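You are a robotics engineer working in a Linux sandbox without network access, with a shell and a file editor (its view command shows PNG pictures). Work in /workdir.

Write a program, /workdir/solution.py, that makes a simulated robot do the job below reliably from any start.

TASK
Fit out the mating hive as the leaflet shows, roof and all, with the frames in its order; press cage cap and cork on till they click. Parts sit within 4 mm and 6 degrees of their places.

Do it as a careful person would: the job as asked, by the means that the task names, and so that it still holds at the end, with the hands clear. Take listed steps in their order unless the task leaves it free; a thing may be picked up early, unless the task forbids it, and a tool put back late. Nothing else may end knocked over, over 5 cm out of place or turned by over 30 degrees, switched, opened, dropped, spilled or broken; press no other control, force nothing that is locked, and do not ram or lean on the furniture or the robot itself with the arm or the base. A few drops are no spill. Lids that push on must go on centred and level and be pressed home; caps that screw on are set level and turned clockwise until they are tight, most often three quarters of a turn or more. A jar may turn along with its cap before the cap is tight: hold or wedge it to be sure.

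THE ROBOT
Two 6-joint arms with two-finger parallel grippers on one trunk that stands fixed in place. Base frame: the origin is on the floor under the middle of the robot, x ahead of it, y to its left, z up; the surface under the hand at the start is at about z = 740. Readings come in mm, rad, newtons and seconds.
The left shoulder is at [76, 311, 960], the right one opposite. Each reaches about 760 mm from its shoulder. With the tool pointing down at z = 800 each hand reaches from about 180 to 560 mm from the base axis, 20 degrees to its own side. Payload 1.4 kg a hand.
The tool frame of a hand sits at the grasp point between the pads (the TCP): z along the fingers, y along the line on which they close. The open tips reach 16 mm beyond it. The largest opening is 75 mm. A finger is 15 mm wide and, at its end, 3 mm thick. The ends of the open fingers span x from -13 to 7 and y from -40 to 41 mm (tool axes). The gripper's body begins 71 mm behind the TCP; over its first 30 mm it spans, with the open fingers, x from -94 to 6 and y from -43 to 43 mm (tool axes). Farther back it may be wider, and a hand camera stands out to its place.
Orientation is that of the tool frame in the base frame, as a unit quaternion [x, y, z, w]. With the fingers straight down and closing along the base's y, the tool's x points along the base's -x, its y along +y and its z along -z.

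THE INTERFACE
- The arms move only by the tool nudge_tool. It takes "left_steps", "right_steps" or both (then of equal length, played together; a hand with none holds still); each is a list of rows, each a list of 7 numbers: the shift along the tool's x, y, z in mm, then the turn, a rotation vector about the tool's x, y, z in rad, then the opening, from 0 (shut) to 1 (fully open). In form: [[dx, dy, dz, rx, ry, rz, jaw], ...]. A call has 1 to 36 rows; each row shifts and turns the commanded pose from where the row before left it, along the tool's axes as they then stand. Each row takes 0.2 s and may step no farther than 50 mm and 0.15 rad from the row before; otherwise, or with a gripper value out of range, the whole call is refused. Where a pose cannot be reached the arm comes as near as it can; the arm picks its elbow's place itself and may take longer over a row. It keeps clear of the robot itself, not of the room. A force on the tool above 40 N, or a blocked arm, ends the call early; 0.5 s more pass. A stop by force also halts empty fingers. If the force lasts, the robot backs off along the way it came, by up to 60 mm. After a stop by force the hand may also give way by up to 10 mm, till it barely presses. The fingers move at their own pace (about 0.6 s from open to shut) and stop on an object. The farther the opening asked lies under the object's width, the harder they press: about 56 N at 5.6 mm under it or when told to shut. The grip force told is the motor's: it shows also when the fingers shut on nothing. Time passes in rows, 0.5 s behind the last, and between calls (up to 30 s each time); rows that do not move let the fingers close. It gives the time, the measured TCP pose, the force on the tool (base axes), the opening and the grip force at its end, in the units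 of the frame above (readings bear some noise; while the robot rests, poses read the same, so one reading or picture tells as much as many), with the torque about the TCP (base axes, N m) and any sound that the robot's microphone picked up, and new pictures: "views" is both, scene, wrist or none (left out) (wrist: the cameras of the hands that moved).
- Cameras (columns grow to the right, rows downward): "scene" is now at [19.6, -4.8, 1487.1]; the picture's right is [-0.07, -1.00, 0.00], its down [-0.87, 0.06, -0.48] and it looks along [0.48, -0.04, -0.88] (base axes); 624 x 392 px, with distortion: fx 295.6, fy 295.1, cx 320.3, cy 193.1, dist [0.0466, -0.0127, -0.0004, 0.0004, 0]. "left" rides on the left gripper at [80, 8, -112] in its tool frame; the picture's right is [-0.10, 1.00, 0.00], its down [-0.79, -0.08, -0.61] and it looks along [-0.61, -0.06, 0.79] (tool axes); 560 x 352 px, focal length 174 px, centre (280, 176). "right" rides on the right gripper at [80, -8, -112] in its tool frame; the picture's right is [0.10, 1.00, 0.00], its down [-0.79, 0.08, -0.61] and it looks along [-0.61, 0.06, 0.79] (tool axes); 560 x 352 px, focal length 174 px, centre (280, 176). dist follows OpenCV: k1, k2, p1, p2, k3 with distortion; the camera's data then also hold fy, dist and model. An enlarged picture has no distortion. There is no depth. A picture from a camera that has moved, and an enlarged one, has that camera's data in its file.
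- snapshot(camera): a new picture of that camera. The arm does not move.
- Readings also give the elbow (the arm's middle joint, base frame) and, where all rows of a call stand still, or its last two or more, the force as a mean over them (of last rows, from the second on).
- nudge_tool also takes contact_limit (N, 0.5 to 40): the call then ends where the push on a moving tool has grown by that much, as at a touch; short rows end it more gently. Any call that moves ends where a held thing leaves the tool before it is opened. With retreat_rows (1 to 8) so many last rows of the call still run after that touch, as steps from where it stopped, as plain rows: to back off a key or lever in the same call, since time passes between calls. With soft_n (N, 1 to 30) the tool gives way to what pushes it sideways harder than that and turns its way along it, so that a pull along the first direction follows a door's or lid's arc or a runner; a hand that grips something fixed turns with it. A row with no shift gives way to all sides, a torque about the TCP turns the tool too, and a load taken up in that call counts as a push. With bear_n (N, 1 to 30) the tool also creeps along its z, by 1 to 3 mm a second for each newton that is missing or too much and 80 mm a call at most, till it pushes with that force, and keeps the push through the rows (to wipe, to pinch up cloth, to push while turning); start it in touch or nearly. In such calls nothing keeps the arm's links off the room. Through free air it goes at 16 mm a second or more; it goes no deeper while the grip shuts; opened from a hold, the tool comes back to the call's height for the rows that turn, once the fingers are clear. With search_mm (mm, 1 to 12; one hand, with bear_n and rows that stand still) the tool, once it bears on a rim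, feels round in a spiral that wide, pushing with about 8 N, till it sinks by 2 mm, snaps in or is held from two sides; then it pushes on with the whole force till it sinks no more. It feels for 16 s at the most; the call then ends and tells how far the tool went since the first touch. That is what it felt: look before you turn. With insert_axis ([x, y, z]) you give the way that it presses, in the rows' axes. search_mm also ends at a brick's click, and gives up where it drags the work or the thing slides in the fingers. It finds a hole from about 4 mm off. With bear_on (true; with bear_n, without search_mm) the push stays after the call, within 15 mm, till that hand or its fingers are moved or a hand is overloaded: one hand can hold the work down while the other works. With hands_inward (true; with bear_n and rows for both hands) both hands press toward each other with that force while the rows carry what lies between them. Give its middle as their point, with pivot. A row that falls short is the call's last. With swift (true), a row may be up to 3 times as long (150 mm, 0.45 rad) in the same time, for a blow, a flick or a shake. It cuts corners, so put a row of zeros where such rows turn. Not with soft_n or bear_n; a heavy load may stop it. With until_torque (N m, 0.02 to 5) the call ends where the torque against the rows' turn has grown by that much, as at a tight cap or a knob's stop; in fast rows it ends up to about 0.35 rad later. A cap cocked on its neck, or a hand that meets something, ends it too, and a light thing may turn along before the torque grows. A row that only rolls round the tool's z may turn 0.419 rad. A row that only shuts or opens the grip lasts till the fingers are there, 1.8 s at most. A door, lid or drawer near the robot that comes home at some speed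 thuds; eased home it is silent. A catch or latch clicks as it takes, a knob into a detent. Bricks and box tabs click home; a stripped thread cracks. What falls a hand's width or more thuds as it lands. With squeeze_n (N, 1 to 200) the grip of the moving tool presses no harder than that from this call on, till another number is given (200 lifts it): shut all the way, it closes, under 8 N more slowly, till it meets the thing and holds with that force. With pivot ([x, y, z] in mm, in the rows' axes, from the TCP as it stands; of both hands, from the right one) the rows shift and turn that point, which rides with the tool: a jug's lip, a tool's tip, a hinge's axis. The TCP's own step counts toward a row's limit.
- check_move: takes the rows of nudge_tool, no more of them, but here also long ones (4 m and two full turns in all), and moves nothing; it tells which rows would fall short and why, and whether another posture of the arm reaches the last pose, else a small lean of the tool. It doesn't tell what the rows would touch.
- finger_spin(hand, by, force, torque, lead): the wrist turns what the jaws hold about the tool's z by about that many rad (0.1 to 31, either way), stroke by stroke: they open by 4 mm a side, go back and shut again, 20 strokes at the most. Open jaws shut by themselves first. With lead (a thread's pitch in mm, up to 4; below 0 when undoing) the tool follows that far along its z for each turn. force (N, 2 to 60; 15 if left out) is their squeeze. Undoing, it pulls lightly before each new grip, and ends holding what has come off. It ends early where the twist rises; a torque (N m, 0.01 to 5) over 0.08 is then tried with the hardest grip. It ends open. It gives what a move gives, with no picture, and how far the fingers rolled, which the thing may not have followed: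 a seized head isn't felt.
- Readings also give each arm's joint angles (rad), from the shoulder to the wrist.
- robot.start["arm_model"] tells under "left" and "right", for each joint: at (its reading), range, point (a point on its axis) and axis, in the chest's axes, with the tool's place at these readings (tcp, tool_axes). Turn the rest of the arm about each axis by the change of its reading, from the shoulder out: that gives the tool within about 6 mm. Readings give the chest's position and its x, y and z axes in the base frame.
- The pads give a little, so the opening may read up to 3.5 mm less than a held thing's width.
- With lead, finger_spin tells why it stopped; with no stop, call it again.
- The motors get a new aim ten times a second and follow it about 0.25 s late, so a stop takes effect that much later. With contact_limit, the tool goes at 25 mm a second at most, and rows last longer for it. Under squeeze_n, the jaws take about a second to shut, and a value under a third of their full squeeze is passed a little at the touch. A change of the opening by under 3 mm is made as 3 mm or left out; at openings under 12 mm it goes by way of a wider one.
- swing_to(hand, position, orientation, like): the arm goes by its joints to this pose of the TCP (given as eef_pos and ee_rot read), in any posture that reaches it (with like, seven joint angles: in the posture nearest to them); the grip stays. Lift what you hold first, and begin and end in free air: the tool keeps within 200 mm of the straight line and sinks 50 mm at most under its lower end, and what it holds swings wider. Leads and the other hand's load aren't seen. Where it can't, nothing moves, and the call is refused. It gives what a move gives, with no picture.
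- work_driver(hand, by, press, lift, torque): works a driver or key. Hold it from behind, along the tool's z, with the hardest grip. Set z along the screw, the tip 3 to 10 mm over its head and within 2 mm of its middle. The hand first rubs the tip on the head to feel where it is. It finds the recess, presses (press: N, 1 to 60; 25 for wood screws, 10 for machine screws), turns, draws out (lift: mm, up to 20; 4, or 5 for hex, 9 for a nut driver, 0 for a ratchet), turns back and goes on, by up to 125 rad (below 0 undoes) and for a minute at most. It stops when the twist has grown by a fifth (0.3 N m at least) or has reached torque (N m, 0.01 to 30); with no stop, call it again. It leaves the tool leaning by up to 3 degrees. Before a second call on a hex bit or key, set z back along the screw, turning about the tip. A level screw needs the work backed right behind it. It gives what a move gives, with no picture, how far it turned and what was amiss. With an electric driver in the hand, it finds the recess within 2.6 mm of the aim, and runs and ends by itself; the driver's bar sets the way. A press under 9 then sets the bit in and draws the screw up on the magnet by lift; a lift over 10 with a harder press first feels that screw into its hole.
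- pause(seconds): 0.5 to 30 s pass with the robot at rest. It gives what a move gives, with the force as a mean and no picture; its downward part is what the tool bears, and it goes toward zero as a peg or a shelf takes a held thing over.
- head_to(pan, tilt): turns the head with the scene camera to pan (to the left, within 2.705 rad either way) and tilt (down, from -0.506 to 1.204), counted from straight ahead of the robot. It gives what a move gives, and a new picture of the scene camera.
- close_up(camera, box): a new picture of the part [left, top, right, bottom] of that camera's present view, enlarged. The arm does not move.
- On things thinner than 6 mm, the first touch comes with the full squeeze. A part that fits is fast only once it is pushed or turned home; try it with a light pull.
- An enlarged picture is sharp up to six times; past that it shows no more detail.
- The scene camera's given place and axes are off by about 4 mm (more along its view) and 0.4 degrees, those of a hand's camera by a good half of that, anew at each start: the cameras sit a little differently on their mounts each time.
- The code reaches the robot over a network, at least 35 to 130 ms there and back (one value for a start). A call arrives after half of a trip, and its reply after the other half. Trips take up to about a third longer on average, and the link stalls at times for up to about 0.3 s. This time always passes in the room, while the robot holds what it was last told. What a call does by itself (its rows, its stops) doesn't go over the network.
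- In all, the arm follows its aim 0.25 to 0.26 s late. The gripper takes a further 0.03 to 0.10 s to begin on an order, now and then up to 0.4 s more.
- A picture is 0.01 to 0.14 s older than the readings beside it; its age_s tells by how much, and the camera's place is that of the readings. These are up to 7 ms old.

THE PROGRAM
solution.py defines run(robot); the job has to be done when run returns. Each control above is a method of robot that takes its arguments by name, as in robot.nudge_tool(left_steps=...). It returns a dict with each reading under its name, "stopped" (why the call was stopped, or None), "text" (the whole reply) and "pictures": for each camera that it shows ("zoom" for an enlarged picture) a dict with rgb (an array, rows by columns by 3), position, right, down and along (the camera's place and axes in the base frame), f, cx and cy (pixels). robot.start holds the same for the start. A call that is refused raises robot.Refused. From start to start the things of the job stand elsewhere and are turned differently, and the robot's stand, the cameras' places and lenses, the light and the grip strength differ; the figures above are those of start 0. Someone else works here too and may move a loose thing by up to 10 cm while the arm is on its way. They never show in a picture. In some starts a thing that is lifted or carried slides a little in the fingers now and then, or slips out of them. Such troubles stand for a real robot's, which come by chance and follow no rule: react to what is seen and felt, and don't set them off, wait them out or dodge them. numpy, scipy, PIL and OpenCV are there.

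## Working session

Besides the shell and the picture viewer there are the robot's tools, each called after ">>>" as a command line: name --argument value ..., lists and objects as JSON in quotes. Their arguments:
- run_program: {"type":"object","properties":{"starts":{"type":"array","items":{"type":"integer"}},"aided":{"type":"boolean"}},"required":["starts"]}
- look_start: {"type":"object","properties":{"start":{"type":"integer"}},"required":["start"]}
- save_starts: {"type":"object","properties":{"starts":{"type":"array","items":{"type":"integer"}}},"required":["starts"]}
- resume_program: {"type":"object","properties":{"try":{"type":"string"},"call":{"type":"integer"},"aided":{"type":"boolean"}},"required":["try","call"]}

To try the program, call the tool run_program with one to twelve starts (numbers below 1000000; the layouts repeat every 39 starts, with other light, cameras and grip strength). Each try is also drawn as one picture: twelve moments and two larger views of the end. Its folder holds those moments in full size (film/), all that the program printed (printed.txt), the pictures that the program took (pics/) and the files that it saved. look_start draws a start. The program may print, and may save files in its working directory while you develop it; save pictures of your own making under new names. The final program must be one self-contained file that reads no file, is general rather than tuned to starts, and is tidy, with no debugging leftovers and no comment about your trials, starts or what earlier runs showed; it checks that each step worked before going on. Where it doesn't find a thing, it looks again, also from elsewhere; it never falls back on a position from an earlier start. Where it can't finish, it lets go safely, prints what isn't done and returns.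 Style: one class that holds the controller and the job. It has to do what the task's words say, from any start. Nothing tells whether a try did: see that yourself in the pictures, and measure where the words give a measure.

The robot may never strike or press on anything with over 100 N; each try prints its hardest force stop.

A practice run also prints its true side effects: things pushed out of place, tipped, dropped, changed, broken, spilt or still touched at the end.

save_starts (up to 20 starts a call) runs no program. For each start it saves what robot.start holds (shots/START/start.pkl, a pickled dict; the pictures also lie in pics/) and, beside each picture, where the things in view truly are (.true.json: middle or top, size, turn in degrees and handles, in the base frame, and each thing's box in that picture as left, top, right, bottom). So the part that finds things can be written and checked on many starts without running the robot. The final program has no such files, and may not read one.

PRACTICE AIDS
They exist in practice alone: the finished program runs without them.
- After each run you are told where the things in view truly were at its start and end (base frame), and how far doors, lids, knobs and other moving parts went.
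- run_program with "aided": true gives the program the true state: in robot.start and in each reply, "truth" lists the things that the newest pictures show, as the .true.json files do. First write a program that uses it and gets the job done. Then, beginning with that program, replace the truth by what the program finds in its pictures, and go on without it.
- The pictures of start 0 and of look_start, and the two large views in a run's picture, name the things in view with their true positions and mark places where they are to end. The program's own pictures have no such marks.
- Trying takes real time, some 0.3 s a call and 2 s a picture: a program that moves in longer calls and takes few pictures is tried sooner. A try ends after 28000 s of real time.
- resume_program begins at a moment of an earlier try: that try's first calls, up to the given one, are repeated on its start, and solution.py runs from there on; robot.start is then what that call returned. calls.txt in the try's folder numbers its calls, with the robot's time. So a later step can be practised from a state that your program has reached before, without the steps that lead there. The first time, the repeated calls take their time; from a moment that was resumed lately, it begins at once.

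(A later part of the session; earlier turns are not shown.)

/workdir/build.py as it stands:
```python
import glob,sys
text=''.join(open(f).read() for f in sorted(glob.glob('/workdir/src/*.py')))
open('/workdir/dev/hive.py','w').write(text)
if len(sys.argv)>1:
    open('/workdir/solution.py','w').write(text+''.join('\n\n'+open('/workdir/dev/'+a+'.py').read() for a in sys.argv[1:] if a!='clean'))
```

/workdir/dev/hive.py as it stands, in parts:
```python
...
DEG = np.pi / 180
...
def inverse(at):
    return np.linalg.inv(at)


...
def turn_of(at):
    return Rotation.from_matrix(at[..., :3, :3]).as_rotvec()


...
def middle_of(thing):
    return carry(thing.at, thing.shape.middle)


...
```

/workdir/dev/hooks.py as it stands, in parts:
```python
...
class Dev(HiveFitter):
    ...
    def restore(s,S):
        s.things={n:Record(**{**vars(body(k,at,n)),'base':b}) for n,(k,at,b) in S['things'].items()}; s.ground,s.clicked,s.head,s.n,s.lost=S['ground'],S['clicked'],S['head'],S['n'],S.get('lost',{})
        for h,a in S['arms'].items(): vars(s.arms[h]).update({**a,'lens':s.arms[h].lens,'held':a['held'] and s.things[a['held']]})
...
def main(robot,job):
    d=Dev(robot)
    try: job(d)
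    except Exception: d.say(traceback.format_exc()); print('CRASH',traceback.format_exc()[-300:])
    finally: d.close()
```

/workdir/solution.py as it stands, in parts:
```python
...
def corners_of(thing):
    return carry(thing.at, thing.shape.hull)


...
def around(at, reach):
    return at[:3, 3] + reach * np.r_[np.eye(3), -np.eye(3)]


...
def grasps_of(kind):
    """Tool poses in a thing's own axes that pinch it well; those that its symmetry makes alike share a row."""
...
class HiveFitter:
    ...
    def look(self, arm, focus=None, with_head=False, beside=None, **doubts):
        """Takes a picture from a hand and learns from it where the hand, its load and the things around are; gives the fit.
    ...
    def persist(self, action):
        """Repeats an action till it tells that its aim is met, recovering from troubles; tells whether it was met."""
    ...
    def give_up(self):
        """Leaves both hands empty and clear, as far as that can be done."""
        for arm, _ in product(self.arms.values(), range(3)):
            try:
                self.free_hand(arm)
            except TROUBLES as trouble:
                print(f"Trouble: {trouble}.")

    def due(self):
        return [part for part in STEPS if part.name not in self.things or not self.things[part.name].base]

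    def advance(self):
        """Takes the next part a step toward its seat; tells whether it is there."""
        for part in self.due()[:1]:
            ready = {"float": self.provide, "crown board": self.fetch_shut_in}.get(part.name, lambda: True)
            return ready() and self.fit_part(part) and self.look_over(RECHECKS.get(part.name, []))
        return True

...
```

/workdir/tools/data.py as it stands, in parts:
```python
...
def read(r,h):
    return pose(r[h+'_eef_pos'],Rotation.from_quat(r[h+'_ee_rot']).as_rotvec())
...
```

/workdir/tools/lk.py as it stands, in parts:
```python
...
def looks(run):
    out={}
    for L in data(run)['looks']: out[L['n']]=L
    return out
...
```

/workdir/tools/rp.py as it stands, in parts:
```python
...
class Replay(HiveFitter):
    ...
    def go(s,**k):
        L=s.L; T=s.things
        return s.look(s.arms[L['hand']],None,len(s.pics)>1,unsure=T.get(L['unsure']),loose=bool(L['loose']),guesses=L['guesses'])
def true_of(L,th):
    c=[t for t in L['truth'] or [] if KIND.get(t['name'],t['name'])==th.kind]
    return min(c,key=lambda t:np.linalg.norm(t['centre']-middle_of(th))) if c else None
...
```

```bash
cd /workdir && cat tools/rp.py; cat dev/full.py; cat tools/mock.py | head -120
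```

```text
"replay of recorded looks with the present code"
from lk import *
KIND={'hive box':'box','mouse guard':'guard','frame feeder':'feeder','feeder float':'float','queen cage':'cage','cage cap':'cap','feed cork':'cork','hive roof':'roof','frame rack':'rack'}
class Replay(HiveFitter):
    def __init__(s,run,L):
        super().__init__(Fake); S=L['pre']; s.things=things_of(S); s.ground,s.clicked,s.head=S['ground'],set(S['clicked']),S['head']
        for h,a in S['arms'].items(): vars(s.arms[h]).update({'jump':JUMP,**a,'lens':s.arms[h].lens,'held':a['held'] and s.things[a['held']]})
        s.pics=[pic_of(run,L['n']-len(L['views'])+1+k) for k in range(len(L['views']))]; s.L=L
    def order(s,control,camera,**k): p=s.pics[camera=='scene']; return {'pictures':{'zoom':p,camera:p}}
    def go(s,**k):
        L=s.L; T=s.things
        return s.look(s.arms[L['hand']],None,len(s.pics)>1,unsure=T.get(L['unsure']),loose=bool(L['loose']),guesses=L['guesses'])
def true_of(L,th):
    c=[t for t in L['truth'] or [] if KIND.get(t['name'],t['name'])==th.kind]
    return min(c,key=lambda t:np.linalg.norm(t['centre']-middle_of(th))) if c else None
def rel_err(m,L,a,b):
    ta,tb=true_of(L,a),true_of(L,b)
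    if ta and tb: return (middle_of(a)-ta['centre'])-(middle_of(b)-tb['centre']),np.arccos(a.at[2,2].clip(-1,1))/DEG-ta['tilt']
if __name__=='__main__':
    hive.SWELLING=float(os.environ.get('SW',hive.SWELLING)); kinds=sys.argv[1].split(','); E={}
    for run in sys.argv[2:]:
        for n,L in looks(run).items():
            held=L['hand'] and L['pre']['arms'][L['hand']]['held']
            if not held or not L['unsure'] or not any(k in held for k in kinds): continue
            m=Replay(run,L); r=m.go(); a,b=m.things[held],m.things[L['unsure']]; e=rel_err(m,L,a,b)
            if e is None: continue
            E.setdefault((run,a.kind),[]).append(np.r_[e[0],e[1],support(r,a),support(r,b)])
            if os.environ.get('V'): print(run,n,held,'st%.2f'%m.stereo(m.arms[L['hand']],tool_of(m.arms[L['hand']])) if len(m.pics)>1 else '-',e[0].round(1),'%.0f'%e[1],'%.2f %.2f'%(support(r,a),support(r,b)))
    for k,v in E.items():
        v=np.array(v); print(k,len(v),'mean',v[:,:4].mean(0).round(1),'rms xy %.1f z %.1f tilt %.1f'%(np.sqrt((v[:,:2]**2).sum(1).mean()),np.sqrt((v[:,2]**2).mean()),np.sqrt((v[:,3]**2).mean())),'sup',v[:,4:].mean(0).round(2))
def run(robot): main(robot,lambda d:d.run())
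"planning-only run of the whole job with ideal arms"
from data import *
import traceback
START=pickle.load(open('/workdir/shots/0/start.pkl','rb'))
GROUNDS=pickle.load(open('/workdir/dev/grounds.pkl','rb'))
HEAD=pickle.load(open(sorted(glob.glob('/workdir/runs/027_start7/state*.pkl'),key=len)[-1],'rb'))['head']
def where(): return '<'.join('%s:%d'%(f.name,f.lineno) for f in traceback.extract_stack()[-3:-5:-1])
class Fake: start=START
class Mock(HiveFitter):
    def __init__(s,k,verbose=False):
        W=layouts()[k]
        super().__init__(Fake); s.things=W; s.ground=GROUNDS[k]; s.head=HEAD
        for a in s.arms.values(): a.q=a.aim=solve(a.hand,PARKING[a.hand])[0]; a.parked=True
        s.ev=[]; s.k=k; s.v=verbose; s.rows=0; s.nl=0; s.width=0; s.target=None
    def say(s,t):
        s.ev.append(t)
        if s.v: print('  ',t,flush=True)
    def survey(s): return True
    def forget(s,t): pass
    def relax(s,arm): pass
    def drive(s,arm,path,speed,loads=None):
        P=paced(arm.hand,np.r_[[arm.q],path],speed); s.rows+=len(P)+4; T=forward(arm.hand,P)
        balls=np.concatenate([carry_balls(T,hand_balls(arm.hand,arm.opening)),arm_balls(arm.hand,P)[:,3:]],1)
        for o in s.obstacles(arm.held,s.target):
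            g=gaps(balls,[o]).min()
            if g<-.5: s.say('HIT(%s %.0f %s)'%(o.name,g,where()))
        if over_table(balls).min()<-2: s.say('HIT(table %.0f %s)'%(over_table(balls).min(),where()))
        arm.q=arm.aim=P[-1]; arm.parked=False; arm.opening=arm.jaw if arm.jaw else arm.opening
        s.follow(arm,arm.grip)
    def settle(s,arm,goal,point,weights,within,tries=5):
        q,r=solve(arm.hand,goal)
        if r<0: s.say('UNREACH')
        arm.q=q; s.rows+=10
        if arm.held: arm.held.at=tool_of(arm)@arm.grip
    def nudge(s,arm,aims,**k):
        arm.aim=within_limits(aims[-1]); arm.q=arm.q.clip(arm.aim-SLACK,arm.aim+SLACK); s.rows+=5; s.follow(arm,arm.grip)
        if os.environ.get('TRACE'): print('   tip',tool_of(arm)[:3,3].round(1))
    def set_jaws(s,arm,o): arm.jaw=min(o,75); arm.opening=arm.jaw or s.width-1; s.rows+=5
    def press(s,*a): s.heard='snap'; s.rows+=20
    def look(s,arm,*a,**k): s.nl+=1; return Record(borne={n:(1,100) for n in s.things},views=[])
    def pinch(s,thing,move): s.width=move.width; s.target=thing; return super().pinch(thing,move)
    def drag(s,thing,route): s.say('drag(%s)'%thing.name[:5]); super().drag(thing,route)
    def shove(s,thing,st): s.say('%s(%s,%s%.0f,%.0f)'%('rake' if st.raking else 'shove',thing.name[:5],st.hand[0],np.linalg.norm((st.way[-1]-st.way[0])[:3,3]),diff(thing.at,st.poses[-1])[5])); super().shove(thing,st)
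    def sweep(s,arm,thing,st,way):
        s.target=thing
        if not arm.held: arm.opening=0
        else: s.say('sweep(%s %s)'%(arm.hand[0],(arm.grip@inverse(RAKE_GRIP))[2,2].round(2)))
        super().sweep(arm,thing,st,way)
    def move_to_stop(s,thing,m): s.say('stop(%s,%s%.0f)'%(thing.name[:5],m.hand[0],m.cost)); super().move_to_stop(thing,m)
    def insert(s,arm,part,way,gates,engaged):
        s.say('%s:%s%.0f'%(part.name[:3],arm.hand[0],arm.origin.cost)); super().insert(arm,part,way,gates,engaged); s.eng=engaged
    def show(s,arm,near,base):
        super().show(arm,near,base)
        if s.v: print('      show %.2f -> %.2f'%(s.stereo(arm,near),s.stereo(arm,tool_of(arm))))
    def slide(s,th,b,staying):
        if s.v: print('     slide',th.name,[t.name for t in staying],th.at[:2,3].round(),'->',b.route[-1][:2,3].round(),round(heading(b.route[-1])/DEG),len(b.route),[t.name for t in b.blockers],flush=True)
        return super().slide(th,b,staying)
    def edge_away(s,arm): s.say('EDGE'); return super().edge_away(arm)
    def look_over(s,parts): return True
    def unblock(s,thing,goals,moves,staying):
        t=time.time(); n=len(s.ev); r=super().unblock(thing,goals,moves,staying)
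        if moves and r: s.ev.insert(n,'<%s%.0f>'%(thing.name[:3],price(moves)))
        return r
    def feed(s,arm,at,point,lag=0): s.glide(arm,[at@inverse(arm.grip)],5); return 0
    def inspect(s,part,arm=None):
        th=s.things[part.name]; seat=s.things[part.base].at@part.seat
        if part.name!='guard' or s.eng:
            c=seat@likenesses(part.kind); th.at=c[np.linalg.norm(turn_of(c@inverse(th.at)),axis=1).argmin()]
        return s.sits_right(part)
    def persist(s,action):
        for _ in range(40):
            try:
                if action(): return True
            except RuntimeError as e: s.say('FAIL(%s)'%e); raise StopIteration
        s.say('FAIL(loop)')
def failed(k):
    m=Mock(k,True)
    for n,(kind,at,base) in pickle.load(open('/tmp/f/%d.pkl'%k,'rb')).items(): m.things[n].at,m.things[n].base=at,base
    return m
def fromrun(run,n,v=True):
    m=Mock(0,v); fs=sorted(glob.glob('/workdir/runs/%s/state*.pkl'%run),key=lambda f:int(f.split('state')[-1][:-4]))
    f=[f for f in fs if int(f.split('state')[-1][:-4])<=n][-1]; S=pickle.load(open(f,'rb'))
    m.things={n:Record(**{**vars(body(k,at,n)),'base':b}) for n,(k,at,b) in S['things'].items()}; m.ground=S['ground']; m.clicked=S['clicked']
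    return m
if __name__=='__main__':
    import io,contextlib
    for k in map(int,sys.argv[1:]):
        t=time.time(); m=Mock(k,not os.environ.get('QUIET'))
        try:
            with contextlib.redirect_stdout(sys.stdout if m.v else io.StringIO()): m.run()
        except StopIteration: pass
        except Exception: m.say(traceback.format_exc())
        if any('FAIL' in e for e in m.ev):
            from top import top
            os.makedirs('/tmp/f',exist_ok=True); pickle.dump({n:(t.kind,t.at,t.base) for n,t in m.things.items()},open('/tmp/f/%d.pkl'%k,'wb'))
            cv2.imwrite('/tmp/f/%d.png'%k,top(m.things.values(),k=.42,title='%d %s'%(k,m.ev[-1][:60])))
        print(k,'%.0fs sim%.0f looks%d'%(time.time()-t,m.rows*.2,m.nl),' '.join(m.ev),flush=True)
```

```bash
cd /workdir/tools && cat > g17.py <<'E'
from rp import *
tot=0
for run in sys.argv[1:]:
    for n,L in looks(run).items():
        held=L['hand'] and L['pre']['arms'][L['hand']]['held']
        if not held: continue
        m=Replay(run,L); arm=m.arms[L['hand']]; g=arm.grip; tot+=1; raised=False
        try: m.go()
        except RuntimeError as e: raised=True
        a=np.linalg.norm(turn_of(inverse(g)@arm.grip))/DEG
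        if a>10:
            t=true_of(L,arm.held)
            print(run,n,held,'views',len(L['views']),'raised' if raised else '','change %.0f'%a,'est tilt %.0f'%(np.arccos(arm.held.at[2,2].clip(-1,1))/DEG),'true tilt',t and t['tilt'],'err',t and (middle_of(arm.held)-t['centre']).round(0),flush=True)
    print(run,'total',tot,flush=True)
E
export OMP_NUM_THREADS=1
(python3 -u g17.py 038_start241 038_start234 038_start235 038_start236 038_start237 038_start238 038_start239 038_start240 > /tmp/g17a.txt 2>&1 &) ; (python3 -u g17.py 038_start242 038_start243 038_start244 038_start245 039_start246 039_start247 039_start248 039_start249 > /tmp/g17b.txt 2>&1 &) ; sed -n 186,250p ../runs/038_start241/log.txt; sleep 400; cat /tmp/g17a.txt /tmp/g17b.txt
```

```text
469|785   look l [0 0.3 -0.9]  0.64  secon 0.62 rel[-0.5 0.5 -0.4] TRUE[-9.3 -1.1 37.5] y0
469|785 RESULT second brood frame True [-0.4 -0.6 0] [0 0 0]
469|785 PINCH honey frame left cost 7.2 open [45 28] tool [0 6 95] z [6 1 -8] at [446 205 797]
471|789   look l [0 -2.1 1.8]  0.62  honey 0.71 err[-1.3 -0.4 0]
473|792   settle 5.4>1.7/1
474|792   look l [0 0.4 1.1]  0.60  honey 0.74 err[-1 -0.5 0]
476|795   settle 4.8>1.6/1
481|801   settle 3.1>0.6/3
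482|802   opening 18.6
486|810   look l [1.2 -0.2 -1.7] grip[-1 0 0 0 0 0] 0.57 st0.43 honey 0.47 rel[-1.6 0.9 -0.6] tilt 2/2 TRUE[23.4 -6.2 145.4] y0 ; box 0.66 err[-2.6 -2.9 0.5]
491|816   settle 9.0>1.4/3
493|816   look l [-0.7 0.3 -0.6] grip[0 -1 0 0 0 0] 0.59 st0.44 honey 0.48 rel[-0.1 1.6 2.1] tilt 1/1 TRUE[26.1 -3.3 137.4] y0 ; box 0.66 err[-2.6 -2.9 0.5]
496|820   settle 2.7>0.7/3
498|820   look l [-0.5 -0.7 -0.2] grip[0 1 0 0 0 0] 0.60 st0.44 honey 0.48 rel[-0.5 0.9 0.5] tilt 1/0 TRUE[26.8 0.2 138.4] y0 ; box 0.66 err[-2.6 -2.6 0.5]
503|828   feed 37.8 [23.9 -25.2 37.5 -5.2 -5 -0.1] [7 -10 4]
510|837   settle 35.1>2.7/5
512|837   look l [-0.3 0.6 0] grip[0 0 0 0 0 0] 0.52 st0.45 honey 0.19 rel[-1.1 23.1 -5.5] tilt 28/2 TRUE[26.5 -26 143.4] y0 ; box 0.63 err[-2.7 -2.6 0.5]
517|843   settle 2.3>2.7/5
519|843   look l [0.4 0 -0.5] grip[0 0 0 0 0 0] 0.52 st0.44 honey 0.22 rel[-0.9 22.8 -6.6] tilt 28/1 TRUE[25.1 -26 143.4] y0 ; box 0.65 err[-2.9 -2.6 0.5]
524|849   settle 2.8>2.5/5
526|849   look l [-0.2 0.1 -1] grip[0 0 0 0 0 0] 0.52 st0.44 honey 0.19 rel[-1.2 21.8 -6.5] tilt 28/1 TRUE[25.8 -25.3 143.4] y1 ; box 0.65 err[-2.8 -2.7 0.5]
531|856   settle 2.6>3.0/5
536|862   feed 29.1 [17.4 -18.4 30.2 -3.9 -3.5 -0.3] [0 -1 7]
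542|870   settle 22.4>2.3/4
544|870   look l [-0.8 -0.3 0.5] grip[0 0 0 0 0 0] 0.53 st0.45 honey 0.20 rel[-1.1 30.9 -13.1] tilt 42/2 TRUE[25.9 -30.9 152.4] y0 ; box 0.66 err[-2.8 -2.4 0.5]
549|876   settle 2.3>2.1/5
551|876   look l [0.2 -0.4 0.8] grip[0 0 0 0 0 0] 0.52 st0.44 honey 0.17 rel[-1.8 31 -12.6] tilt 42/2 TRUE[25.9 -30.9 151.4] y0 ; box 0.66 err[-2.9 -2.4 0.5]
556|882   settle 2.1>2.2/5
558|882   look l [0.8 1 -0.6] grip[0 0 0 0 0 0] 0.52 st0.44 honey 0.20 rel[-1.4 30.8 -13.2] tilt 42/1 TRUE[24.5 -30.9 151.4] y0 ; box 0.65 err[-3.2 -2.6 0.5]
563|889   settle 2.3>2.2/5
568|896   feed 30.8 [14.8 -19.2 30.6 -3.4 -3.1 -0.1] [6 -5 12]
572|901   settle 24.7>1.7/2
574|901   look l [-0.2 0.4 -1.5] grip[0 0 0 0 0 0] 0.52 st0.44 honey 0.18 rel[-1.8 31.3 -13.5] tilt 43/0 TRUE[25.3 -35.9 151.4] y0 ; box 0.64 err[-3.2 -2.5 0.5]
577|906   settle 2.6>0.9/3
579|906   look l [0.2 -0.3 0.7] grip[0 0 0 0 0 0] 0.52 st0.44 honey 0.19 rel[-1.4 29.5 -13.9] tilt 42/1 TRUE[25.2 -31.6 153.4] y0 ; box 0.65 err[-3.1 -2.5 0.5]
584|914   feed 28.9 [15.5 -17.3 29.4 -3 -3.1 0.1] [6 -6 12]
584|914 TROUBLE the honey frame doesn't go in
588|924   look l [0.1 -0.8 1.6] grip[-1 -7 0 -3 0 -1] 0.60  honey 0.31 err[23.2 2.5 -14.1] tilt 44/4
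590|926   settle 9.7>2.1/2
595|934   feed 39.0 [31.9 -3 39 -0.4 -5.9 0.2] [0 0 19]
599|939   look l [-0.8 0.4 0.8] grip[0 0 0 0 0 0] 0.60 st0.37 honey 0.24 err[23.5 2.5 -11.6] tilt 40/1
604|947   feed 38.4 [32.2 -4.8 38.9 -0.4 -5.7 0.3] [0 -1 21]
608|952   look l [-1 -1.2 0] grip[0 -13 -1 -8 0 0] 0.60 st0.39 honey 0.26 err[18.4 2.1 -9.9] tilt 41/8
611|956   settle 10.9>2.8/3
616|964   feed 48.4 [34.6 -10.5 49.1 -0.7 -7 -1.5] [-5 2 25]
620|968   look l [0.4 0.6 1.1]  0.55  honey 0.18 err[22.1 1.8 -52] tilt 30/0
622|968   refind honey frame 0.08 [0 0 0 0 0 0] err[22.1 1.8 -52] tilt 30/0
627|981 SURVEY
634|981   seek ?honey fra 0.25 err[-12.3 9.8 -35.2] tilt 30/79
636|994   look l [2 0.5 3]  0.61  
637|994   seek ?honey fra 0.20 err[5.9 -15.2 18.2] tilt 30/166
639|1023   look l [1.6 0.5 0.5]  0.64  
640|1023   seek ?honey fra 0.38 err[3.3 -0.1 -4.3] tilt 30/29
642|1056   look l [1 -0.9 1.4]  0.58  
643|1056   seek ?honey fra 0.27 err[-5.3 -2.2 -8] tilt 30/151
645|1092   look l [1.3 -1.9 0.2]  0.63  
646|1092   seek ?honey fra 0.40 err[0.1 -2.1 -1] tilt 30/30
648|1130   look l [0.6 2 -2.1]  0.67  
649|1130   seek ?honey fra 0.14 err[19.1 9.6 -52] tilt 30/0
652|1167   look r [0.8 -4 -2]  0.72  
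653|1167   seek ?honey fra 0.39 err[-20.4 5.4 -16.3] tilt 30/119
656|1198   look l [0.5 -0.9 1.7]  0.59  
657|1198   seek ?honey fra 0.11 err[-18.8 -8.9 21.7] tilt 30/180
660|1229   look r [0.8 -0.9 0.4]  0.74  
661|1229   seek ?honey fra 0.13 err[-48 158.2 -52] tilt 30/0
038_start241 512 honey frame views 2 raised change 30 est tilt 28 true tilt 28 err [-2. -3.  2.]
038_start241 519 honey frame views 2 raised change 29 est tilt 28 true tilt 28 err [-3. -3.  1.]
038_start241 526 honey frame views 2 raised change 29 est tilt 28 true tilt 28 err [-3. -2.  1.]
038_start241 544 honey frame views 2 raised change 44 est tilt 42 true tilt 42 err [-2. -3.  0.]
038_start241 551 honey frame views 2 raised change 44 est tilt 42 true tilt 42 err [-2. -2.  1.]
038_start241 558 honey frame views 2 raised change 44 est tilt 42 true tilt 42 err [-3. -3.  0.]
038_start241 574 honey frame views 2 raised change 44 est tilt 43 true tilt 43 err [-2. -3.  1.]
038_start241 579 honey frame views 2 raised change 43 est tilt 43 true tilt 42 err [-3. -2.  0.]
038_start241 599 honey frame views 2 raised change 41 est tilt 41 true tilt 40 err [-2. -2.  0.]
038_start241 608 honey frame views 2 raised change 41 est tilt 41 true tilt 41 err [-2. -2. -0.]
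038_start241 total 92
038_start234 total 188
038_start235 704 float views 1  change 15 est tilt 1 true tilt 1 err [-1. -1.  2.]
038_start235 2517 cap views 2  change 14 est tilt 12 true tilt 9 err [ 4. -4. -2.]
038_start235 total 362
038_start236 89 float views 2  change 14 est tilt 46 true tilt 45 err [-9. -2.  0.]
038_start236 total 448
038_start237 total 520
038_start238 765 float views 2  change 12 est tilt 11 true tilt 11 err [-7. -6. -1.]
038_start238 772 float views 2  change 12 est tilt 12 true tilt 12 err [-9. -5.  1.]
038_start238 779 float views 2  change 12 est tilt 12 true tilt 12 err [-9. -6. -0.]
038_start238 total 603
038_start242 849 float views 2  change 17 est tilt 59 true tilt 55 err [ 3.  3. -2.]
038_start242 total 97
038_start243 total 174
038_start244 total 261
038_start245 1390 cork views 2  change 11 est tilt 27 true tilt 23 err [-5. -2.  1.]
038_start245 total 359
Traceback (most recent call last):
  File "/workdir/tools/g17.py", line 4, in <module>
    for n,L in looks(run).items():
               ~~~~~^^^^^
  File "/workdir/tools/lk.py", line 11, in looks
    for L in data(run)['looks']: out[L['n']]=L
             ~~~~^^^^^
  File "/workdir/tools/st.py", line 8, in data
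    def data(run): return pickle.load(open(f'/workdir/runs/{run}/data.pkl','rb'))
                                      ~~~~^^^^^^^^^^^^^^^^^^^^^^^^^^^^^^^^^^^^^^
FileNotFoundError: [Errno 2] No such file or directory: '/workdir/runs/039_start246/data.pkl'
```

```bash
cd /workdir && sed -n 1,60p src/68_control.py; sed -n 505,516p runs/038_start241/calls.txt | cut -c1-200; grep -n "Record" src/10_geometry.py | head; cat /tmp/g17a.txt | tail -3
```

```text
# ---------------------------------------------------------------- steering a soft arm
# An arm's error has 18 parts: each joint's fixed offset and passing drift, then its camera's shift and turn.

SLACK = np.array([0.25, 1.1, 0.9, 1.1, 0.8, 0.85]) * DEG  # how far friction holds each joint behind its aim
JUMP = np.array([0.1, 0.17, 0.2, 0.27, 0.13, 0.12]) * DEG  # how unevenly each joint slips
MOST_LEAD = 5 * DEG  # how far an aim may run ahead of a joint that is held back
STIFFNESS = np.array([80e3, 80e3, 80e3, 10e3, 10e3, 10e3])  # N mm a rad
DRIFT = 0.4 * DEG
EXACTLY, ROUGHLY = 8, 25  # how far the tool may fall short of a pose at the edge of its reach
WEIGHTS = {"roof": 2.8}  # N; the other parts hardly make an arm sag
ERROR_SPREADS = np.r_[np.array([1.0, 1.8, 2.0, 2.2, 2.0, 2.2]) * DEG, np.full(6, DRIFT), 2, 2, 2, np.full(3, 0.3 * DEG)]
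JOINT_CHOICES = np.array(list(product((0, 1), repeat=6)), float)


def joints_of(reply, hand):
    q, side = reply[hand + "_joint angles"], SIDE[hand]
    return np.array([-side * q[0], q[1], q[3], q[4], side * (q[5] - np.pi / 2), -side * q[6]])


def new_arm(hand, start):
    q = joints_of(start, hand)
    usual = solve(hand, pose((400, 150 * SIDE[hand], 820), (0, np.pi, 0)))[0]
    tip = np.c_[point_rates(hand, usual, forward(hand, usual)[:3, 3])[:3], np.zeros((3, 12))]
    return Record(hand=hand, q=q, aim=q, slack=SLACK, jump=JUMP, sag=np.zeros(6), jaw=FULL_OPENING, opening=FULL_OPENING,
                  mount=inverse(forward(hand, q)) @ camera_pose(start["pictures"][hand]), error=np.zeros(18),
                  doubt=np.linalg.inv(np.diag(ERROR_SPREADS ** -2.0) + tip.T @ tip / 7 ** 2), table=TABLE_TONE,
                  lens=view_of(start["pictures"][hand], pose()), parked=False, calibrated=False,
                  held=None, width=0.0, grip=None, first_grip=None, origin=None, way_out=[])


def offsets_of(arm):
    return arm.error[:6] + arm.error[6:12]


def tool_of(arm):
    return forward(arm.hand, arm.q + offsets_of(arm))


def eye_of(arm):
    return tool_of(arm) @ arm.mount @ pose(arm.error[12:15], arm.error[15:])


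def note_posture(arm, q):
    """Takes new joint readings; the drift of a joint that has moved is no longer known."""
    kept = np.r_[np.ones(6), np.exp(-np.abs(q - arm.q) / 0.15), np.ones(6)]
    arm.q, arm.error = q, arm.error * kept
    arm.doubt = arm.doubt * np.outer(kept, kept) + np.diag((1 - kept ** 2) * DRIFT ** 2 + (0.015 * ERROR_SPREADS) ** 2)


def eye_play(arm):
    """The twists by which a hand's camera may be off, and the arm's error that goes with each."""
    joints = joint_twists(arm.hand, arm.q + offsets_of(arm))
    rates = np.c_[joints, joints, freedoms(eye_of(arm), np.ones(6))]
    twists = np.linalg.cholesky(rates @ arm.doubt @ rates.T)
    return twists, np.linalg.solve(twists, rates @ arm.doubt).T


def point_rates(hand, q, point):
    """How each joint shifts a point that rides on the tool, and how it turns the tool."""
    twists = joint_twists(hand, q)
505 831.6 s nudge_tool
506 832.5 s nudge_tool
507 833.5 s nudge_tool
508 834.5 s nudge_tool
509 835.6 s nudge_tool
510 836.6 s nudge_tool
511 836.6 s close_up
512 836.7 s close_up
513 839.0 s nudge_tool
514 839.9 s nudge_tool
515 840.9 s nudge_tool
516 841.8 s nudge_tool
11:from types import SimpleNamespace as Record
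038_start238 total 603
038_start239 total 689
038_start240 total 818
```

```bash
cd /workdir/tools && cat > mkresume.py <<'E'
"mkresume.py RUN LOOK JOBFILE: writes dev/resumed.py with the state before that look embedded"
from rp import *
import base64,zlib
S=looks(sys.argv[1])[int(sys.argv[2])]['pre']
blob=base64.b64encode(zlib.compress(pickle.dumps(S))).decode()
open('/workdir/dev/resumed.py','w').write("import base64,zlib\nSTATE=pickle.loads(zlib.decompress(base64.b64decode('%s')))\n"%blob+'''
class Again:
    def __init__(s,robot):
        s.r=robot; s.start=dict(robot.pause(seconds=0.5)); s.start['pictures']={h:robot.snapshot(camera=h)['pictures'][h] for h in ('left','right')}
    def __getattr__(s,k): return getattr(s.r,k)
def run(robot): main(Again(robot),job)
'''+open(sys.argv[3]).read())
print(len(blob),[(h,a['held'],len(a['way_out'])) for h,a in S['arms'].items()])
E
cat > /tmp/job241.py <<'E'
def job(d):
    d.restore(STATE); arm=d.arms['left']; box=d.things['box']; first=[1]
    def action():
        if first:
            first.pop(); d.at_hand=(grasps_of(arm.held.kind),arm.origin.tool)
            d.look(arm,np.r_[corners_of(arm.held),around(arm.held.at,40)],with_head=True,unsure=box)
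        return d.advance()
    print(d.persist(action), [p.name for p in d.due()]); d.give_up()
E
export OMP_NUM_THREADS=1; python3 mkresume.py 038_start241 512 /tmp/job241.py && cd .. && python3 build.py hooks resumed && python3 -c "
import ast;ast.parse(open('solution.py').read())"
```

```text
16212 [('left', 'honey frame', 4), ('right', None, 0)]
```

>>> resume_program --try "038_start241" --call 510 --aided true

```text
start 241: the program ran to its end; ended at 1040 s after 163 calls; force stops 0; side effects: none; picture: runs/044_start241/film.png
truly, at the start (base frame, mm): hive box middle [550.0, -111.0, 807.0], turned -16.0 degrees; landing board middle [669.0, 138.0, 753.0], turned -76.0 degrees; mouse guard middle [785.0, 297.0, 745.0], turned 144.0 degrees; foundation frame middle [442.0, 246.0, 797.0], turned -83.0 degrees; brood frame middle [452.0, 167.0, 797.0], turned -83.0 degrees; brood frame middle [437.0, 286.0, 797.0], turned -83.0 degrees; honey frame middle [447.0, 206.0, 797.0], turned -83.0 degrees; frame feeder middle [458.0, 112.0, 797.0], turned -83.0 degrees; feeder float middle [373.0, -12.0, 782.0], turned -3.0 degrees; crown board middle [387.0, -471.0, 755.0], turned -83.0 degrees; queen cage middle [657.0, 343.0, 776.0], turned -131.0 degrees; hive roof middle [608.0, -424.0, 773.0], turned -92.0 degrees; feed cork middle [319.0, -197.0, 752.0], turned -21.0 degrees; frame rack middle [448.0, 196.0, 787.0], turned -83.0 degrees; parts block middle [600.0, 260.0, 752.0], turned -90.0 degrees
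truly, at the end (base frame, mm): hive box middle [447.0, -91.0, 807.0], turned -136.0 degrees; landing board middle [394.0, -36.0, 759.0], turned -136.0 degrees; mouse guard middle [384.0, -28.0, 794.0], turned -136.0 degrees; foundation frame middle [509.0, -40.0, 824.0], turned -136.0 degrees; brood frame middle [456.0, -87.0, 824.0], turned -136.0 degrees; brood frame middle [483.0, -64.0, 824.0], turned -136.0 degrees; honey frame middle [432.0, -113.0, 824.0], turned -136.0 degrees; frame feeder middle [458.0, 112.0, 797.0], turned -83.0 degrees; feeder float middle [472.0, 420.0, 782.0], turned 0.0 degrees; crown board middle [387.0, -471.0, 755.0], turned -83.0 degrees; queen cage middle [657.0, 343.0, 776.0], turned -131.0 degrees; hive roof middle [608.0, -424.0, 773.0], turned -92.0 degrees; cage cap middle [484.0, -289.0, 746.0], turned -12.0 degrees; feed cork middle [319.0, -197.0, 752.0], turned -21.0 degrees
Trouble: the honey frame has turned in the fingers.
Trouble: the honey frame has turned in the fingers.
True ['feeder', 'float', 'crown board', 'cage', 'cork', 'cap', 'roof']
```

```bash
cd /workdir && cat runs/044_start241/log.txt | cut -c1-230
```

```text
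514|0 TROUBLE the honey frame has turned in the fingers
518|850   look l [-0.3 -2.3 1.2] grip[-1 -1 1 -1 0 0] 0.56  honey 0.51 err[-2.7 -0.9 -0.1] tilt 1/3
519|852   settle 8.3>2.2/1
525|862   feed 0.8 [0.8 1.7 0.8 0.4 -0.1 0] [-1 0 5]
529|866   look l [1.3 0.7 1.6]  0.53  honey 0.53 err[-4.7 -1.9 0]
530|872 SURVEY
537|872 PINCH honey frame left cost 10.5 open [45 28] tool [0 30 98] z [6 1 -8] at [450 209 797]
539|878   look l [0.2 -0.1 1.5]  0.58  honey 0.69 err[-1 -1.3 0]
541|881   settle 4.3>1.7/1
542|881   look l [-1.1 -1.1 0.7]  0.64  honey 0.74 err[0.1 -1 0]
543|882   settle 3.1>0.5/1
546|886   settle 2.9>0.4/2
549|890   settle 3.6>1.1/1
550|891   opening 18.6
554|899   look l [0.6 0.1 -1.7] grip[-1 -1 -1 0 0 0] 0.58 st0.41 honey 0.49 rel[-0.6 1.7 -0.4] tilt 2/2 TRUE[24.1 -8.3 143.4] y0 ; box 0.66 err[-2.5 -3.2 0.5]
557|904   settle 6.7>1.3/1
559|904   look l [-0.8 0.2 -2.2] grip[0 0 0 0 0 0] 0.60 st0.41 honey 0.49 rel[-0.4 1.3 -0.9] tilt 1/1 TRUE[26.1 -1.9 136.4] y0 ; box 0.65 err[-2.6 -2.9 0.5]
560|905   settle 2.5>1.5/1
562|905   look l [-0.1 0 0.7] grip[0 0 0 0 0 0] 0.60 st0.42 honey 0.49 rel[-1.1 0.8 0.7] TRUE[26.8 -1.2 143.4] y0 ; box 0.65 err[-2.6 -2.9 0.5]
567|913   feed 43.9 [25.9 -27.4 44 -5.5 -5.3 -0.1] [2 -2 8]
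572|919   settle 38.7>1.0/3
574|919 TROUBLE the honey frame has turned in the fingers
578|931   look l [0.3 -2 1.8] grip[-1 0 0 0 0 0] 0.59  honey 0.49 err[-0.4 -0.7 0.9] tilt 2/3
579|932   settle 7.3>0.8/1
585|942   feed 1.8 [-0.2 -1 1.8 0.2 0.2 -0.5] [-2 -2 5]
589|947   look l [0.6 1.2 0.5]  0.55  honey 0.57 err[0 -0.9 0]
590|953 SURVEY
597|953 PINCH honey frame left cost 12.8 open [45 28] tool [0 1 88] z [6 1 -8] at [451 208 797]
599|959   look l [0.8 1 1.5]  0.61  honey 0.62 err[-0.6 -1.2 0]
601|962   settle 2.6>1.8/1
602|962   look l [-1.5 -1.4 0.1]  0.61  honey 0.70 err[-0.7 -0.9 0]
605|965   settle 3.1>1.2/3
609|971   settle 2.4>0.8/1
610|972   opening 18.6
614|980   look l [1.7 0.8 -2.4] grip[-1 -1 0 0 0 0] 0.57 st0.42 honey 0.46 rel[-0.6 1.4 0.6] tilt 2/2 TRUE[24.9 -10.4 142.4] y0 ; box 0.66 err[-2.2 -3.1 0.5]
621|989   settle 5.5>1.7/5
623|989   look l [-1.5 -0.3 -2.4] grip[0 1 0 0 0 0] 0.60 st0.43 honey 0.49 rel[-1.1 0.9 -0.1] TRUE[26.8 -1.2 134.4] y0 ; box 0.67 err[-2.5 -3 0.5]
627|993   settle 2.5>0.9/4
629|993   look l [0 0.1 -0.5] grip[0 0 0 0 0 0] 0.60 st0.43 honey 0.49 rel[-0.7 0.7 0.1] TRUE[26.1 -0.5 140.4] y0 ; box 0.66 err[-2.4 -2.9 0.5]
635|1002   feed -2.7 [0.2 1.2 -2.7 0.2 0.2 -0.3] [-1 1 0]
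637|1002   look l [-0.6 -0.1 0.3] grip[-1 0 0 0 0 0] 0.59 st0.23 honey 0.43 rel[-0.5 0.4 0.4] TRUE[24.7 -1.9 52.5] y-1 ; box 0.64 err[-2.3 -3.2 0.5]
642|1008   settle 1.9>1.9/5
644|1008   look l [-1 -0.7 -1.2] grip[3 0 0 0 -2 0] 0.59 st0.29 honey 0.44 rel[0.7 0.6 0] TRUE[25.4 0.2 52.5] y0 ; box 0.65 err[-2.2 -3.2 0.5]
649|1013   settle 2.5>1.8/5
651|1013   look l [1.9 1.8 0] grip[-3 0 0 0 2 0] 0.59 st0.22 honey 0.45 rel[-0.9 0.6 0] tilt 1/1 TRUE[20.4 -0.6 52.5] y0 ; box 0.65 err[-2.4 -3.5 0.5]
656|1019   settle 5.2>1.9/5
661|1024   feed 1.4 [0.4 -0.2 1.4 0.3 0.1 -0.1] [-2 4 2]
662|1025   press [-0.1 0.9 -1.7 0.2 0.1 0.1] [-5 8 5] 
667|1028   look l [0.6 0.4 -1.6]  0.61  honey 0.51 rel[-1 0.4 -0.5] TRUE[26.1 0.9 37.5] y0
667|1028 RESULT honey frame True [0 1.3 0] [0 0 -0.4]
672|1040 real 241 cpu 20
```

View /workdir/runs/044_start241/film.png

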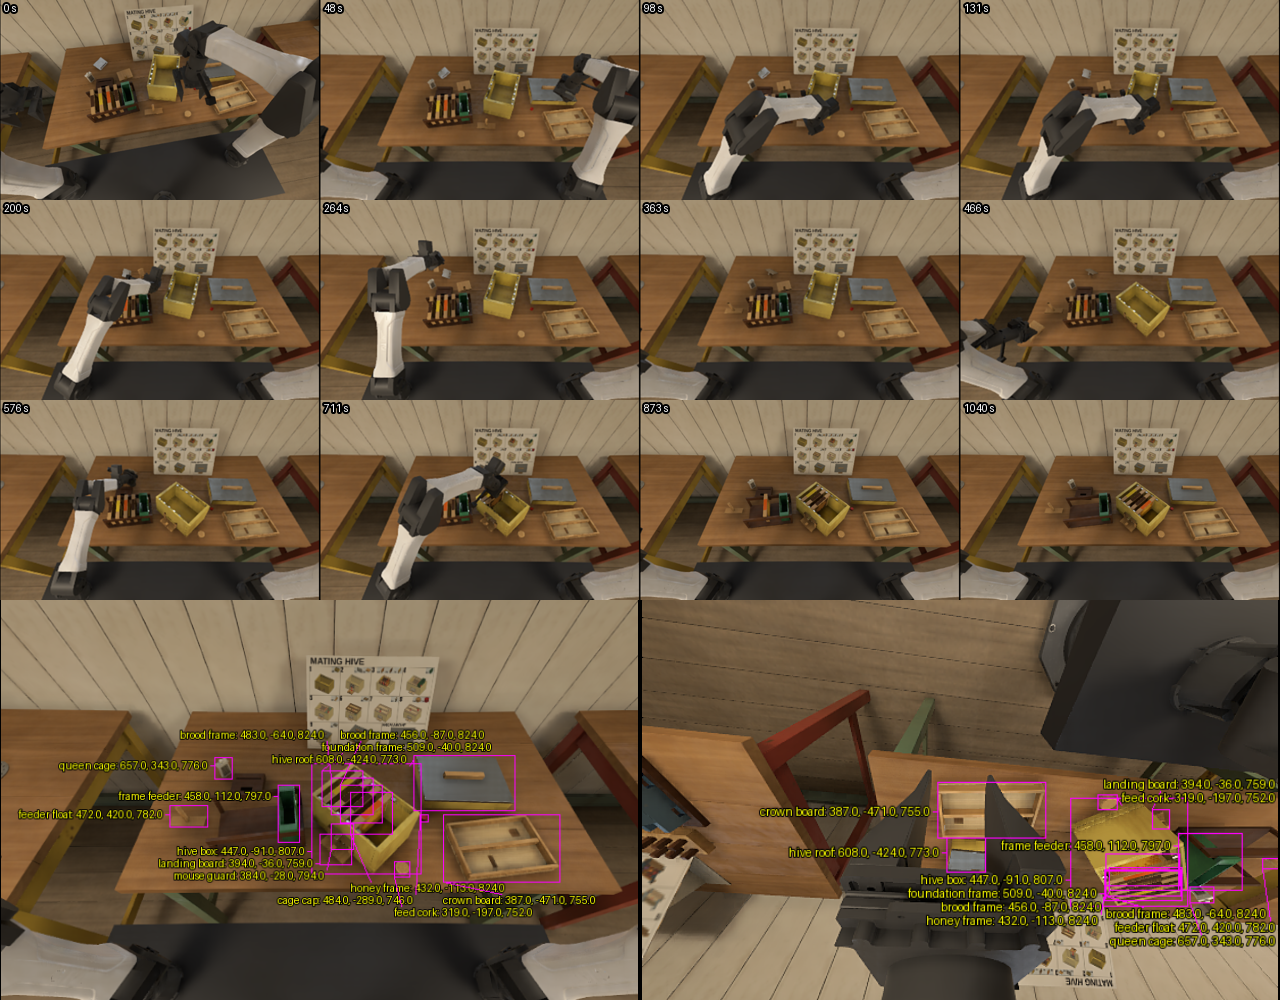

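```bash
cd /workdir && grep -n -A16 '"box"\|def frame_shape\|def frame' src/30_shapes.py | sed -n 1,110p | cut -c1-170; cat src/35_steps.py
```

```text
71:    "box": (block(119, 80, (16, 28), "yellow") + block(46, 80, (0, 6), "oak")
72-            + pair((46, 119), 80, (0, 16), "yellow", X) + pair((104.6, 119), 80, (28, 135), "yellow", X)
73-            + pair(104.6, (74.5, 80), (121, 135), "yellow", Y) + block(104.6, (65.5, 80), (28, 121), "yellow")
74-            + block(104.6, (-80, -65.5), (39, 121), "yellow") + pair((30, 104.6), (-80, -65.5), (28, 39), "yellow", X)
75-            + pair((34, 48), (-89, -86.5), (19, 62.5), "oak", X) + pair((41.4, 48), (-86.5, -80), (19, 62.5), "oak", X)
76-            + [tooth for xs in TEETH for tooth in pair(xs, (65.8, 74.5), (121, 129), "steel", Y)]),
77-    "guard": (block(40, (-4, 0), (0, 56), "steel") + block(6, (-26, -4), (38, 56), "steel")
78-              + [piece([(x + 4.2 * np.cos(a), y, 8 + 4.2 * np.sin(a)) for a in np.arange(0.5, 8) * np.pi / 4
79-                        for y in (-4.1, 0.1)], "black") for x in range(-24, 25, 12)]),
80-    "landing board": block(45, 39.5, (0, 9), "wood") + block(7, (-37, -23), (9, 26), "wood"),
81-    "foundation frame": comb_frame("lemon"),
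82-    "brood frame": comb_frame("brown"),
83-    "honey frame": comb_frame("orange"),
84-    "feeder": (pair((19.5, 23), 58, (0, 94), "green", X) + pair(19.5, (54.5, 58), (0, 94), "green", Y)
85-               + pair(23, (58, 73), (84, 94), "green", Y) + block(19.5, 54.5, (0, 3), "green")),
86-    "float": block(17, 52, (0, 7.5), "oak") + drum([(7.5, 5.7), (84, 5.7)], "wood"),
87-    "crown board": (pair(119, (72.5, 80), (PLY, 30), "wood", Y) + pair((111.5, 119), 72.5, (PLY, 30), "wood", X)
--
114:SYMMETRY = {"box": 1, "guard": 1, "landing board": 1, "crown board": 1, "leaflet": 1, "parts block": 1, "cap": 24, "cork": 24}
115-
116-
117-def likenesses(kind):
118-    """The turns about its own upright axis that leave a thing as it was."""
119-    count = SYMMETRY.get(kind, 2)
120-    return spin(Z, np.arange(count) * 2 * np.pi / count)
121-
122-
123-def nearest(kind, at, other):
124-    """Of the poses in which a thing looks the same, the one that is turned most like another pose."""
125-    alike = at @ likenesses(kind)
126-    return alike[np.linalg.norm(turn_of(alike @ inverse(other)), axis=1).argmin()]
127-
128-
129-def full_turn(kind, at):
130-    """The least turn about the upright that leaves a thing in a pose as it was."""
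# ---------------------------------------------------------------- the leaflet's steps

def step(name, base, place, way, gates, push=4, kind=None, sag=0, lag=5.5, play=4.5, guide=None, creeps=(0,), centred=False,
         leaning=False):
    """A part and its seat on a base.

    way lists offsets from the seat, from where the part is let go outward. At a gate, given by its number
    on the way, a point of the part is about to enter something: the base, or first a guide. An offset may also
    hold a turn (degrees) about that point. push (N) brings the part home. A part that stays behind its aim by
    more than lag has caught on something. It may seem to sit beside its seat by play, which is small for
    the parts that nothing holds in place; those are also centred before they are let go. creeps tells how far out
    of its seat a part may be found later on. A part that is left leaning would fall unless its foot has entered.
    """
    rows, point = np.array([np.r_[row, np.zeros(6 - len(row))] for row in way]), gates[min(gates)]
    mouth, seat = rows[min(gates), :3], pose(place, sag * DEG * X)
    outward = np.sign(mouth) * (np.abs(mouth) == np.abs(mouth).max())
    return Record(name=name, kind=kind or name, base=base, seat=seat, haunts=pose(np.outer(creeps, outward)) @ seat,
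                  way=pose(place + rows[:, :3] + point, rows[:, 3:] * DEG) @ pose(-point), gates=gates, guide=guide,
                  outward=outward, depth=np.abs(mouth).max(), push=push, lag=lag, play=play, centred=centred, leaning=leaning)


def upward(*heights):
    return np.outer(heights, Z)


def frame_step(name, x, **options):
    return step(name, "box", (x, 0, 37), upward(0, 18, 103, 116), {1: 84 * Z, 2: 0 * Z}, **options)


CLICKING_PUSH = 25
STEPS = [
    # Their slots are tight, so these two go in by one corner, which finds the slot's walls before they are squared.
    step("landing board", "box", (0, -80.5, 6.4),
         [(0, 0, 0), (0.5, -30, 0.7), (2.5, -37, 1.5, 0, 0, 4), (-2.5, -37.5, 5.5, -12, 0, 4), (-2.5, -37.5, -3, -12, 0, 4),
          (-2.5, -48, -3, -12, 0, 4), (-2.5, -58, 0, -6, 0, 2), (0, -60, 24)], {5: 39.5 * Y + 9 * Z}, 5,
         sag=1.2, play=2.6, creeps=(0, 11, 22)),
    # The fingers that pick the guard up leave it leaning in the mouth of its guides; its handle takes it home.
    step("guard", "box", (0, -81, 26),
         [(0, 1.7, 27, 14, 0, 0), (0.5, 1.7, 30.5, 14, 0, 0), (3, 1.7, 35, 14, 9, 0), (-3.5, 1.7, 35.5, 14, 9, 0),
          (-3.5, 1.7, 48, 14, 9, 0), (-5, -10, 55, 14, 6, 0), (-5, -28, 63, 14, 3, 0)], {4: 0 * Z}, 10, lag=7.5, leaning=True),
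    frame_step("foundation frame", -80.2),
    frame_step("brood frame", -45.8),
    frame_step("second brood frame", -9.3, kind="brood frame"),
    frame_step("honey frame", 25.1),
    frame_step("feeder", 74.2, play=3, centred=True),
    step("float", "box", (74.2, 0, 41), upward(8, 75, 97, 112), {1: 0 * Z, 2: 0 * Z}, 0, play=3.1, guide="feeder"),
    step("crown board", "box", (0, 0, 135), upward(0, 6, 25), {1: 0 * Z}, 0, play=2.4, centred=True),
    step("cage", "crown board", (*CAGE_SLOT, PLY - 56), upward(8, 63, 96), {1: 0 * Z}),
    step("cork", "crown board", (*CORK_HOLE, PLY - 8), upward(0, 15, 48), {1: 0 * Z}, CLICKING_PUSH, lag=6.3),
    step("cap", "cage", (0, 0, 65), upward(0, 15, 40), {1: 0 * Z}, CLICKING_PUSH, lag=6.3),
    step("roof", "box", (0, 0, 127), upward(0, 15, 48, 64), {1: 0 * Z, 2: 0 * Z}, guide="crown board")]
SEATS = {part.name: part.seat for part in STEPS}
# What is looked over again after a step.
RECHECKS = {"float": STEPS[2:7], "crown board": STEPS[8:9], "cap": STEPS[8:9], "roof": STEPS[:2]}


def way_home(part):
    """The way of a part that has already passed its last gate."""
    return np.array([part.seat, *part.way[1:min(part.gates) + 1]])


def off_seat(kind, at, seat):
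    """How a part lies off its seat, in the seat's axes: the shift of its middle, and its turn."""
    turns, middle = turn_of(inverse(seat @ likenesses(kind)) @ at), SHAPES[kind].middle
    best = np.linalg.norm(turns, axis=1).argmin()
    return carry(inverse(seat) @ at, middle) - middle, turns[best] * [1, 1, len(turns) < 3]
```

```bash
cd /workdir && sed -n 60,200p src/68_control.py
```

```text
    twists = joint_twists(hand, q)
    return np.r_[twists[:3] + np.cross(twists[3:].T, point).T, twists[3:]]


def within_limits(aims, margin=0.012):
    return np.clip(aims, np.maximum(JOINT_LOW + margin, [-9, -9, ELBOW_CRANK + 0.1, -9, -9, -9]), JOINT_HIGH - margin)


def postures_for(arm, tools, leeway):
    """Postures that bring the TCP within a leeway of some poses, turned as near to them as the joints allow."""
    reached = tools
    for _ in range(5):
        reached = np.concatenate([reached[..., :3], tools[..., 3:]], -1)
        postures = within_limits(solve(arm.hand, reached)[0] - offsets_of(arm), 0.035) + offsets_of(arm)
        reached = forward(arm.hand, postures)
    misses = inverse(tools) @ reached
    if (np.linalg.norm(misses[:, :3, 3], axis=1).max() > leeway
            or np.linalg.norm(turn_of(misses), axis=1).max() > 0.2 + leeway / 160):
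        raise RuntimeError(f"the {arm.hand} arm doesn't reach")
    return postures


def rows_through(poses, jaw):
    """Rows for nudge_tool that lead through poses."""
    rows = []
    for start, end in zip(poses, poses[1:]):
        count = int(max(np.linalg.norm(end[:3, 3] - start[:3, 3]) / 48, np.linalg.norm(turn_of(inverse(start) @ end)) / 0.145))
        marks = between(start, end, np.linspace(0, 1, count + 2))
        steps = inverse(marks[:-1]) @ marks[1:]
        rows += np.c_[steps[:, :3, 3], turn_of(steps), np.full(count + 1, jaw / FULL_OPENING)].tolist()
    return rows


def paced(hand, path, speed):
    """A posture for each row along a path, at a speed in mm a row, easing in and out."""
    lengths = np.r_[0, np.cumsum(span(hand, path[:-1], path[1:]) + 1e-6)]
    tools = forward(hand, path)
    travel = max(np.linalg.norm(np.diff(tools[:, :3, 3], axis=0), axis=1).sum(), 0.6 * lengths[-1])
    count = int(travel / speed) + 2
    strides = np.minimum(np.arange(count) + 0.8, np.arange(count)[::-1] + 0.5).clip(max=2.5)
    marks = np.cumsum(strides) / strides.sum() * lengths[-1]
    return np.array([np.interp(marks, lengths, angles) for angles in path.T]).T


def aims_for(arm, path):
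    """Aims that run ahead of a path by as much as friction holds the joints back; and how each joint ends."""
    reached, senses = arm.q, [np.zeros(6)]
    for q in path:
        moved = np.abs(q - reached) > 0.0014
        senses.append(np.where(moved, np.sign(q - reached), senses[-1]))
        reached = np.where(moved, q, reached)
    senses = np.array(senses[1:] + senses[-1:])
    leads = np.where(senses == 0, 0.6 * (arm.aim - arm.q - arm.sag), senses * arm.slack)
    leads[0] *= 0.75
    return np.r_[[arm.q], path] + arm.sag + leads, senses[-1]


def give(hand, q, wrench):
    """How far the aim must lie beyond a posture for the tool to exert a wrench."""
    return wrench @ joint_twists(hand, q) / STIFFNESS


def no_loads(tools):
    return np.zeros((len(tools), 6))


def clicked(heard):
    return "snap" in heard or "click" in heard


def correction(arm, goal, point, weights):
    """The weighted miss of a point on the tool, and the turns and the aim that mend it with the joints that suit best."""
    at = tool_of(arm)
    miss = weights @ np.r_[carry(goal, point) - carry(at, point), turn_of(goal @ inverse(at))]
    rates = weights @ point_rates(arm.hand, arm.q + offsets_of(arm), carry(at, point))
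    chosen = rates * JOINT_CHOICES[:, None]
    turns = np.linalg.solve(np.swapaxes(chosen, 1, 2) @ chosen + 60 * np.eye(6), (miss @ chosen)[..., None])[..., 0]
    senses, lead = np.sign(turns), (arm.aim - arm.q - arm.sag).clip(-MOST_LEAD, MOST_LEAD)
    leads = np.where(senses == 0, 0.6 * lead, np.where(lead * senses > 0.6 * arm.slack, lead, 0.7 * senses * arm.slack))
    aims = arm.q + turns + arm.sag + leads
    possible = turns + (within_limits(aims) - aims) * JOINT_CHOICES
    left = ((miss - possible @ rates.T) ** 2).sum(1) + 0.5 * JOINT_CHOICES @ ((rates * arm.jump) ** 2).sum(0)
    best = 1 + left[1:].argmin()
    return Record(miss=np.linalg.norm(miss), turns=turns[best], aim=aims[best])


def miss_weights(axis, along, radius):
    """Weights for a miss: less along an axis than across it, and a turn counts by how far it moves a radius."""
    weights = np.diag([1.0, 1, 1, radius, radius, radius])
    weights[:3, :3] -= (1 - along) * np.outer(axis, axis)
    return weights
```

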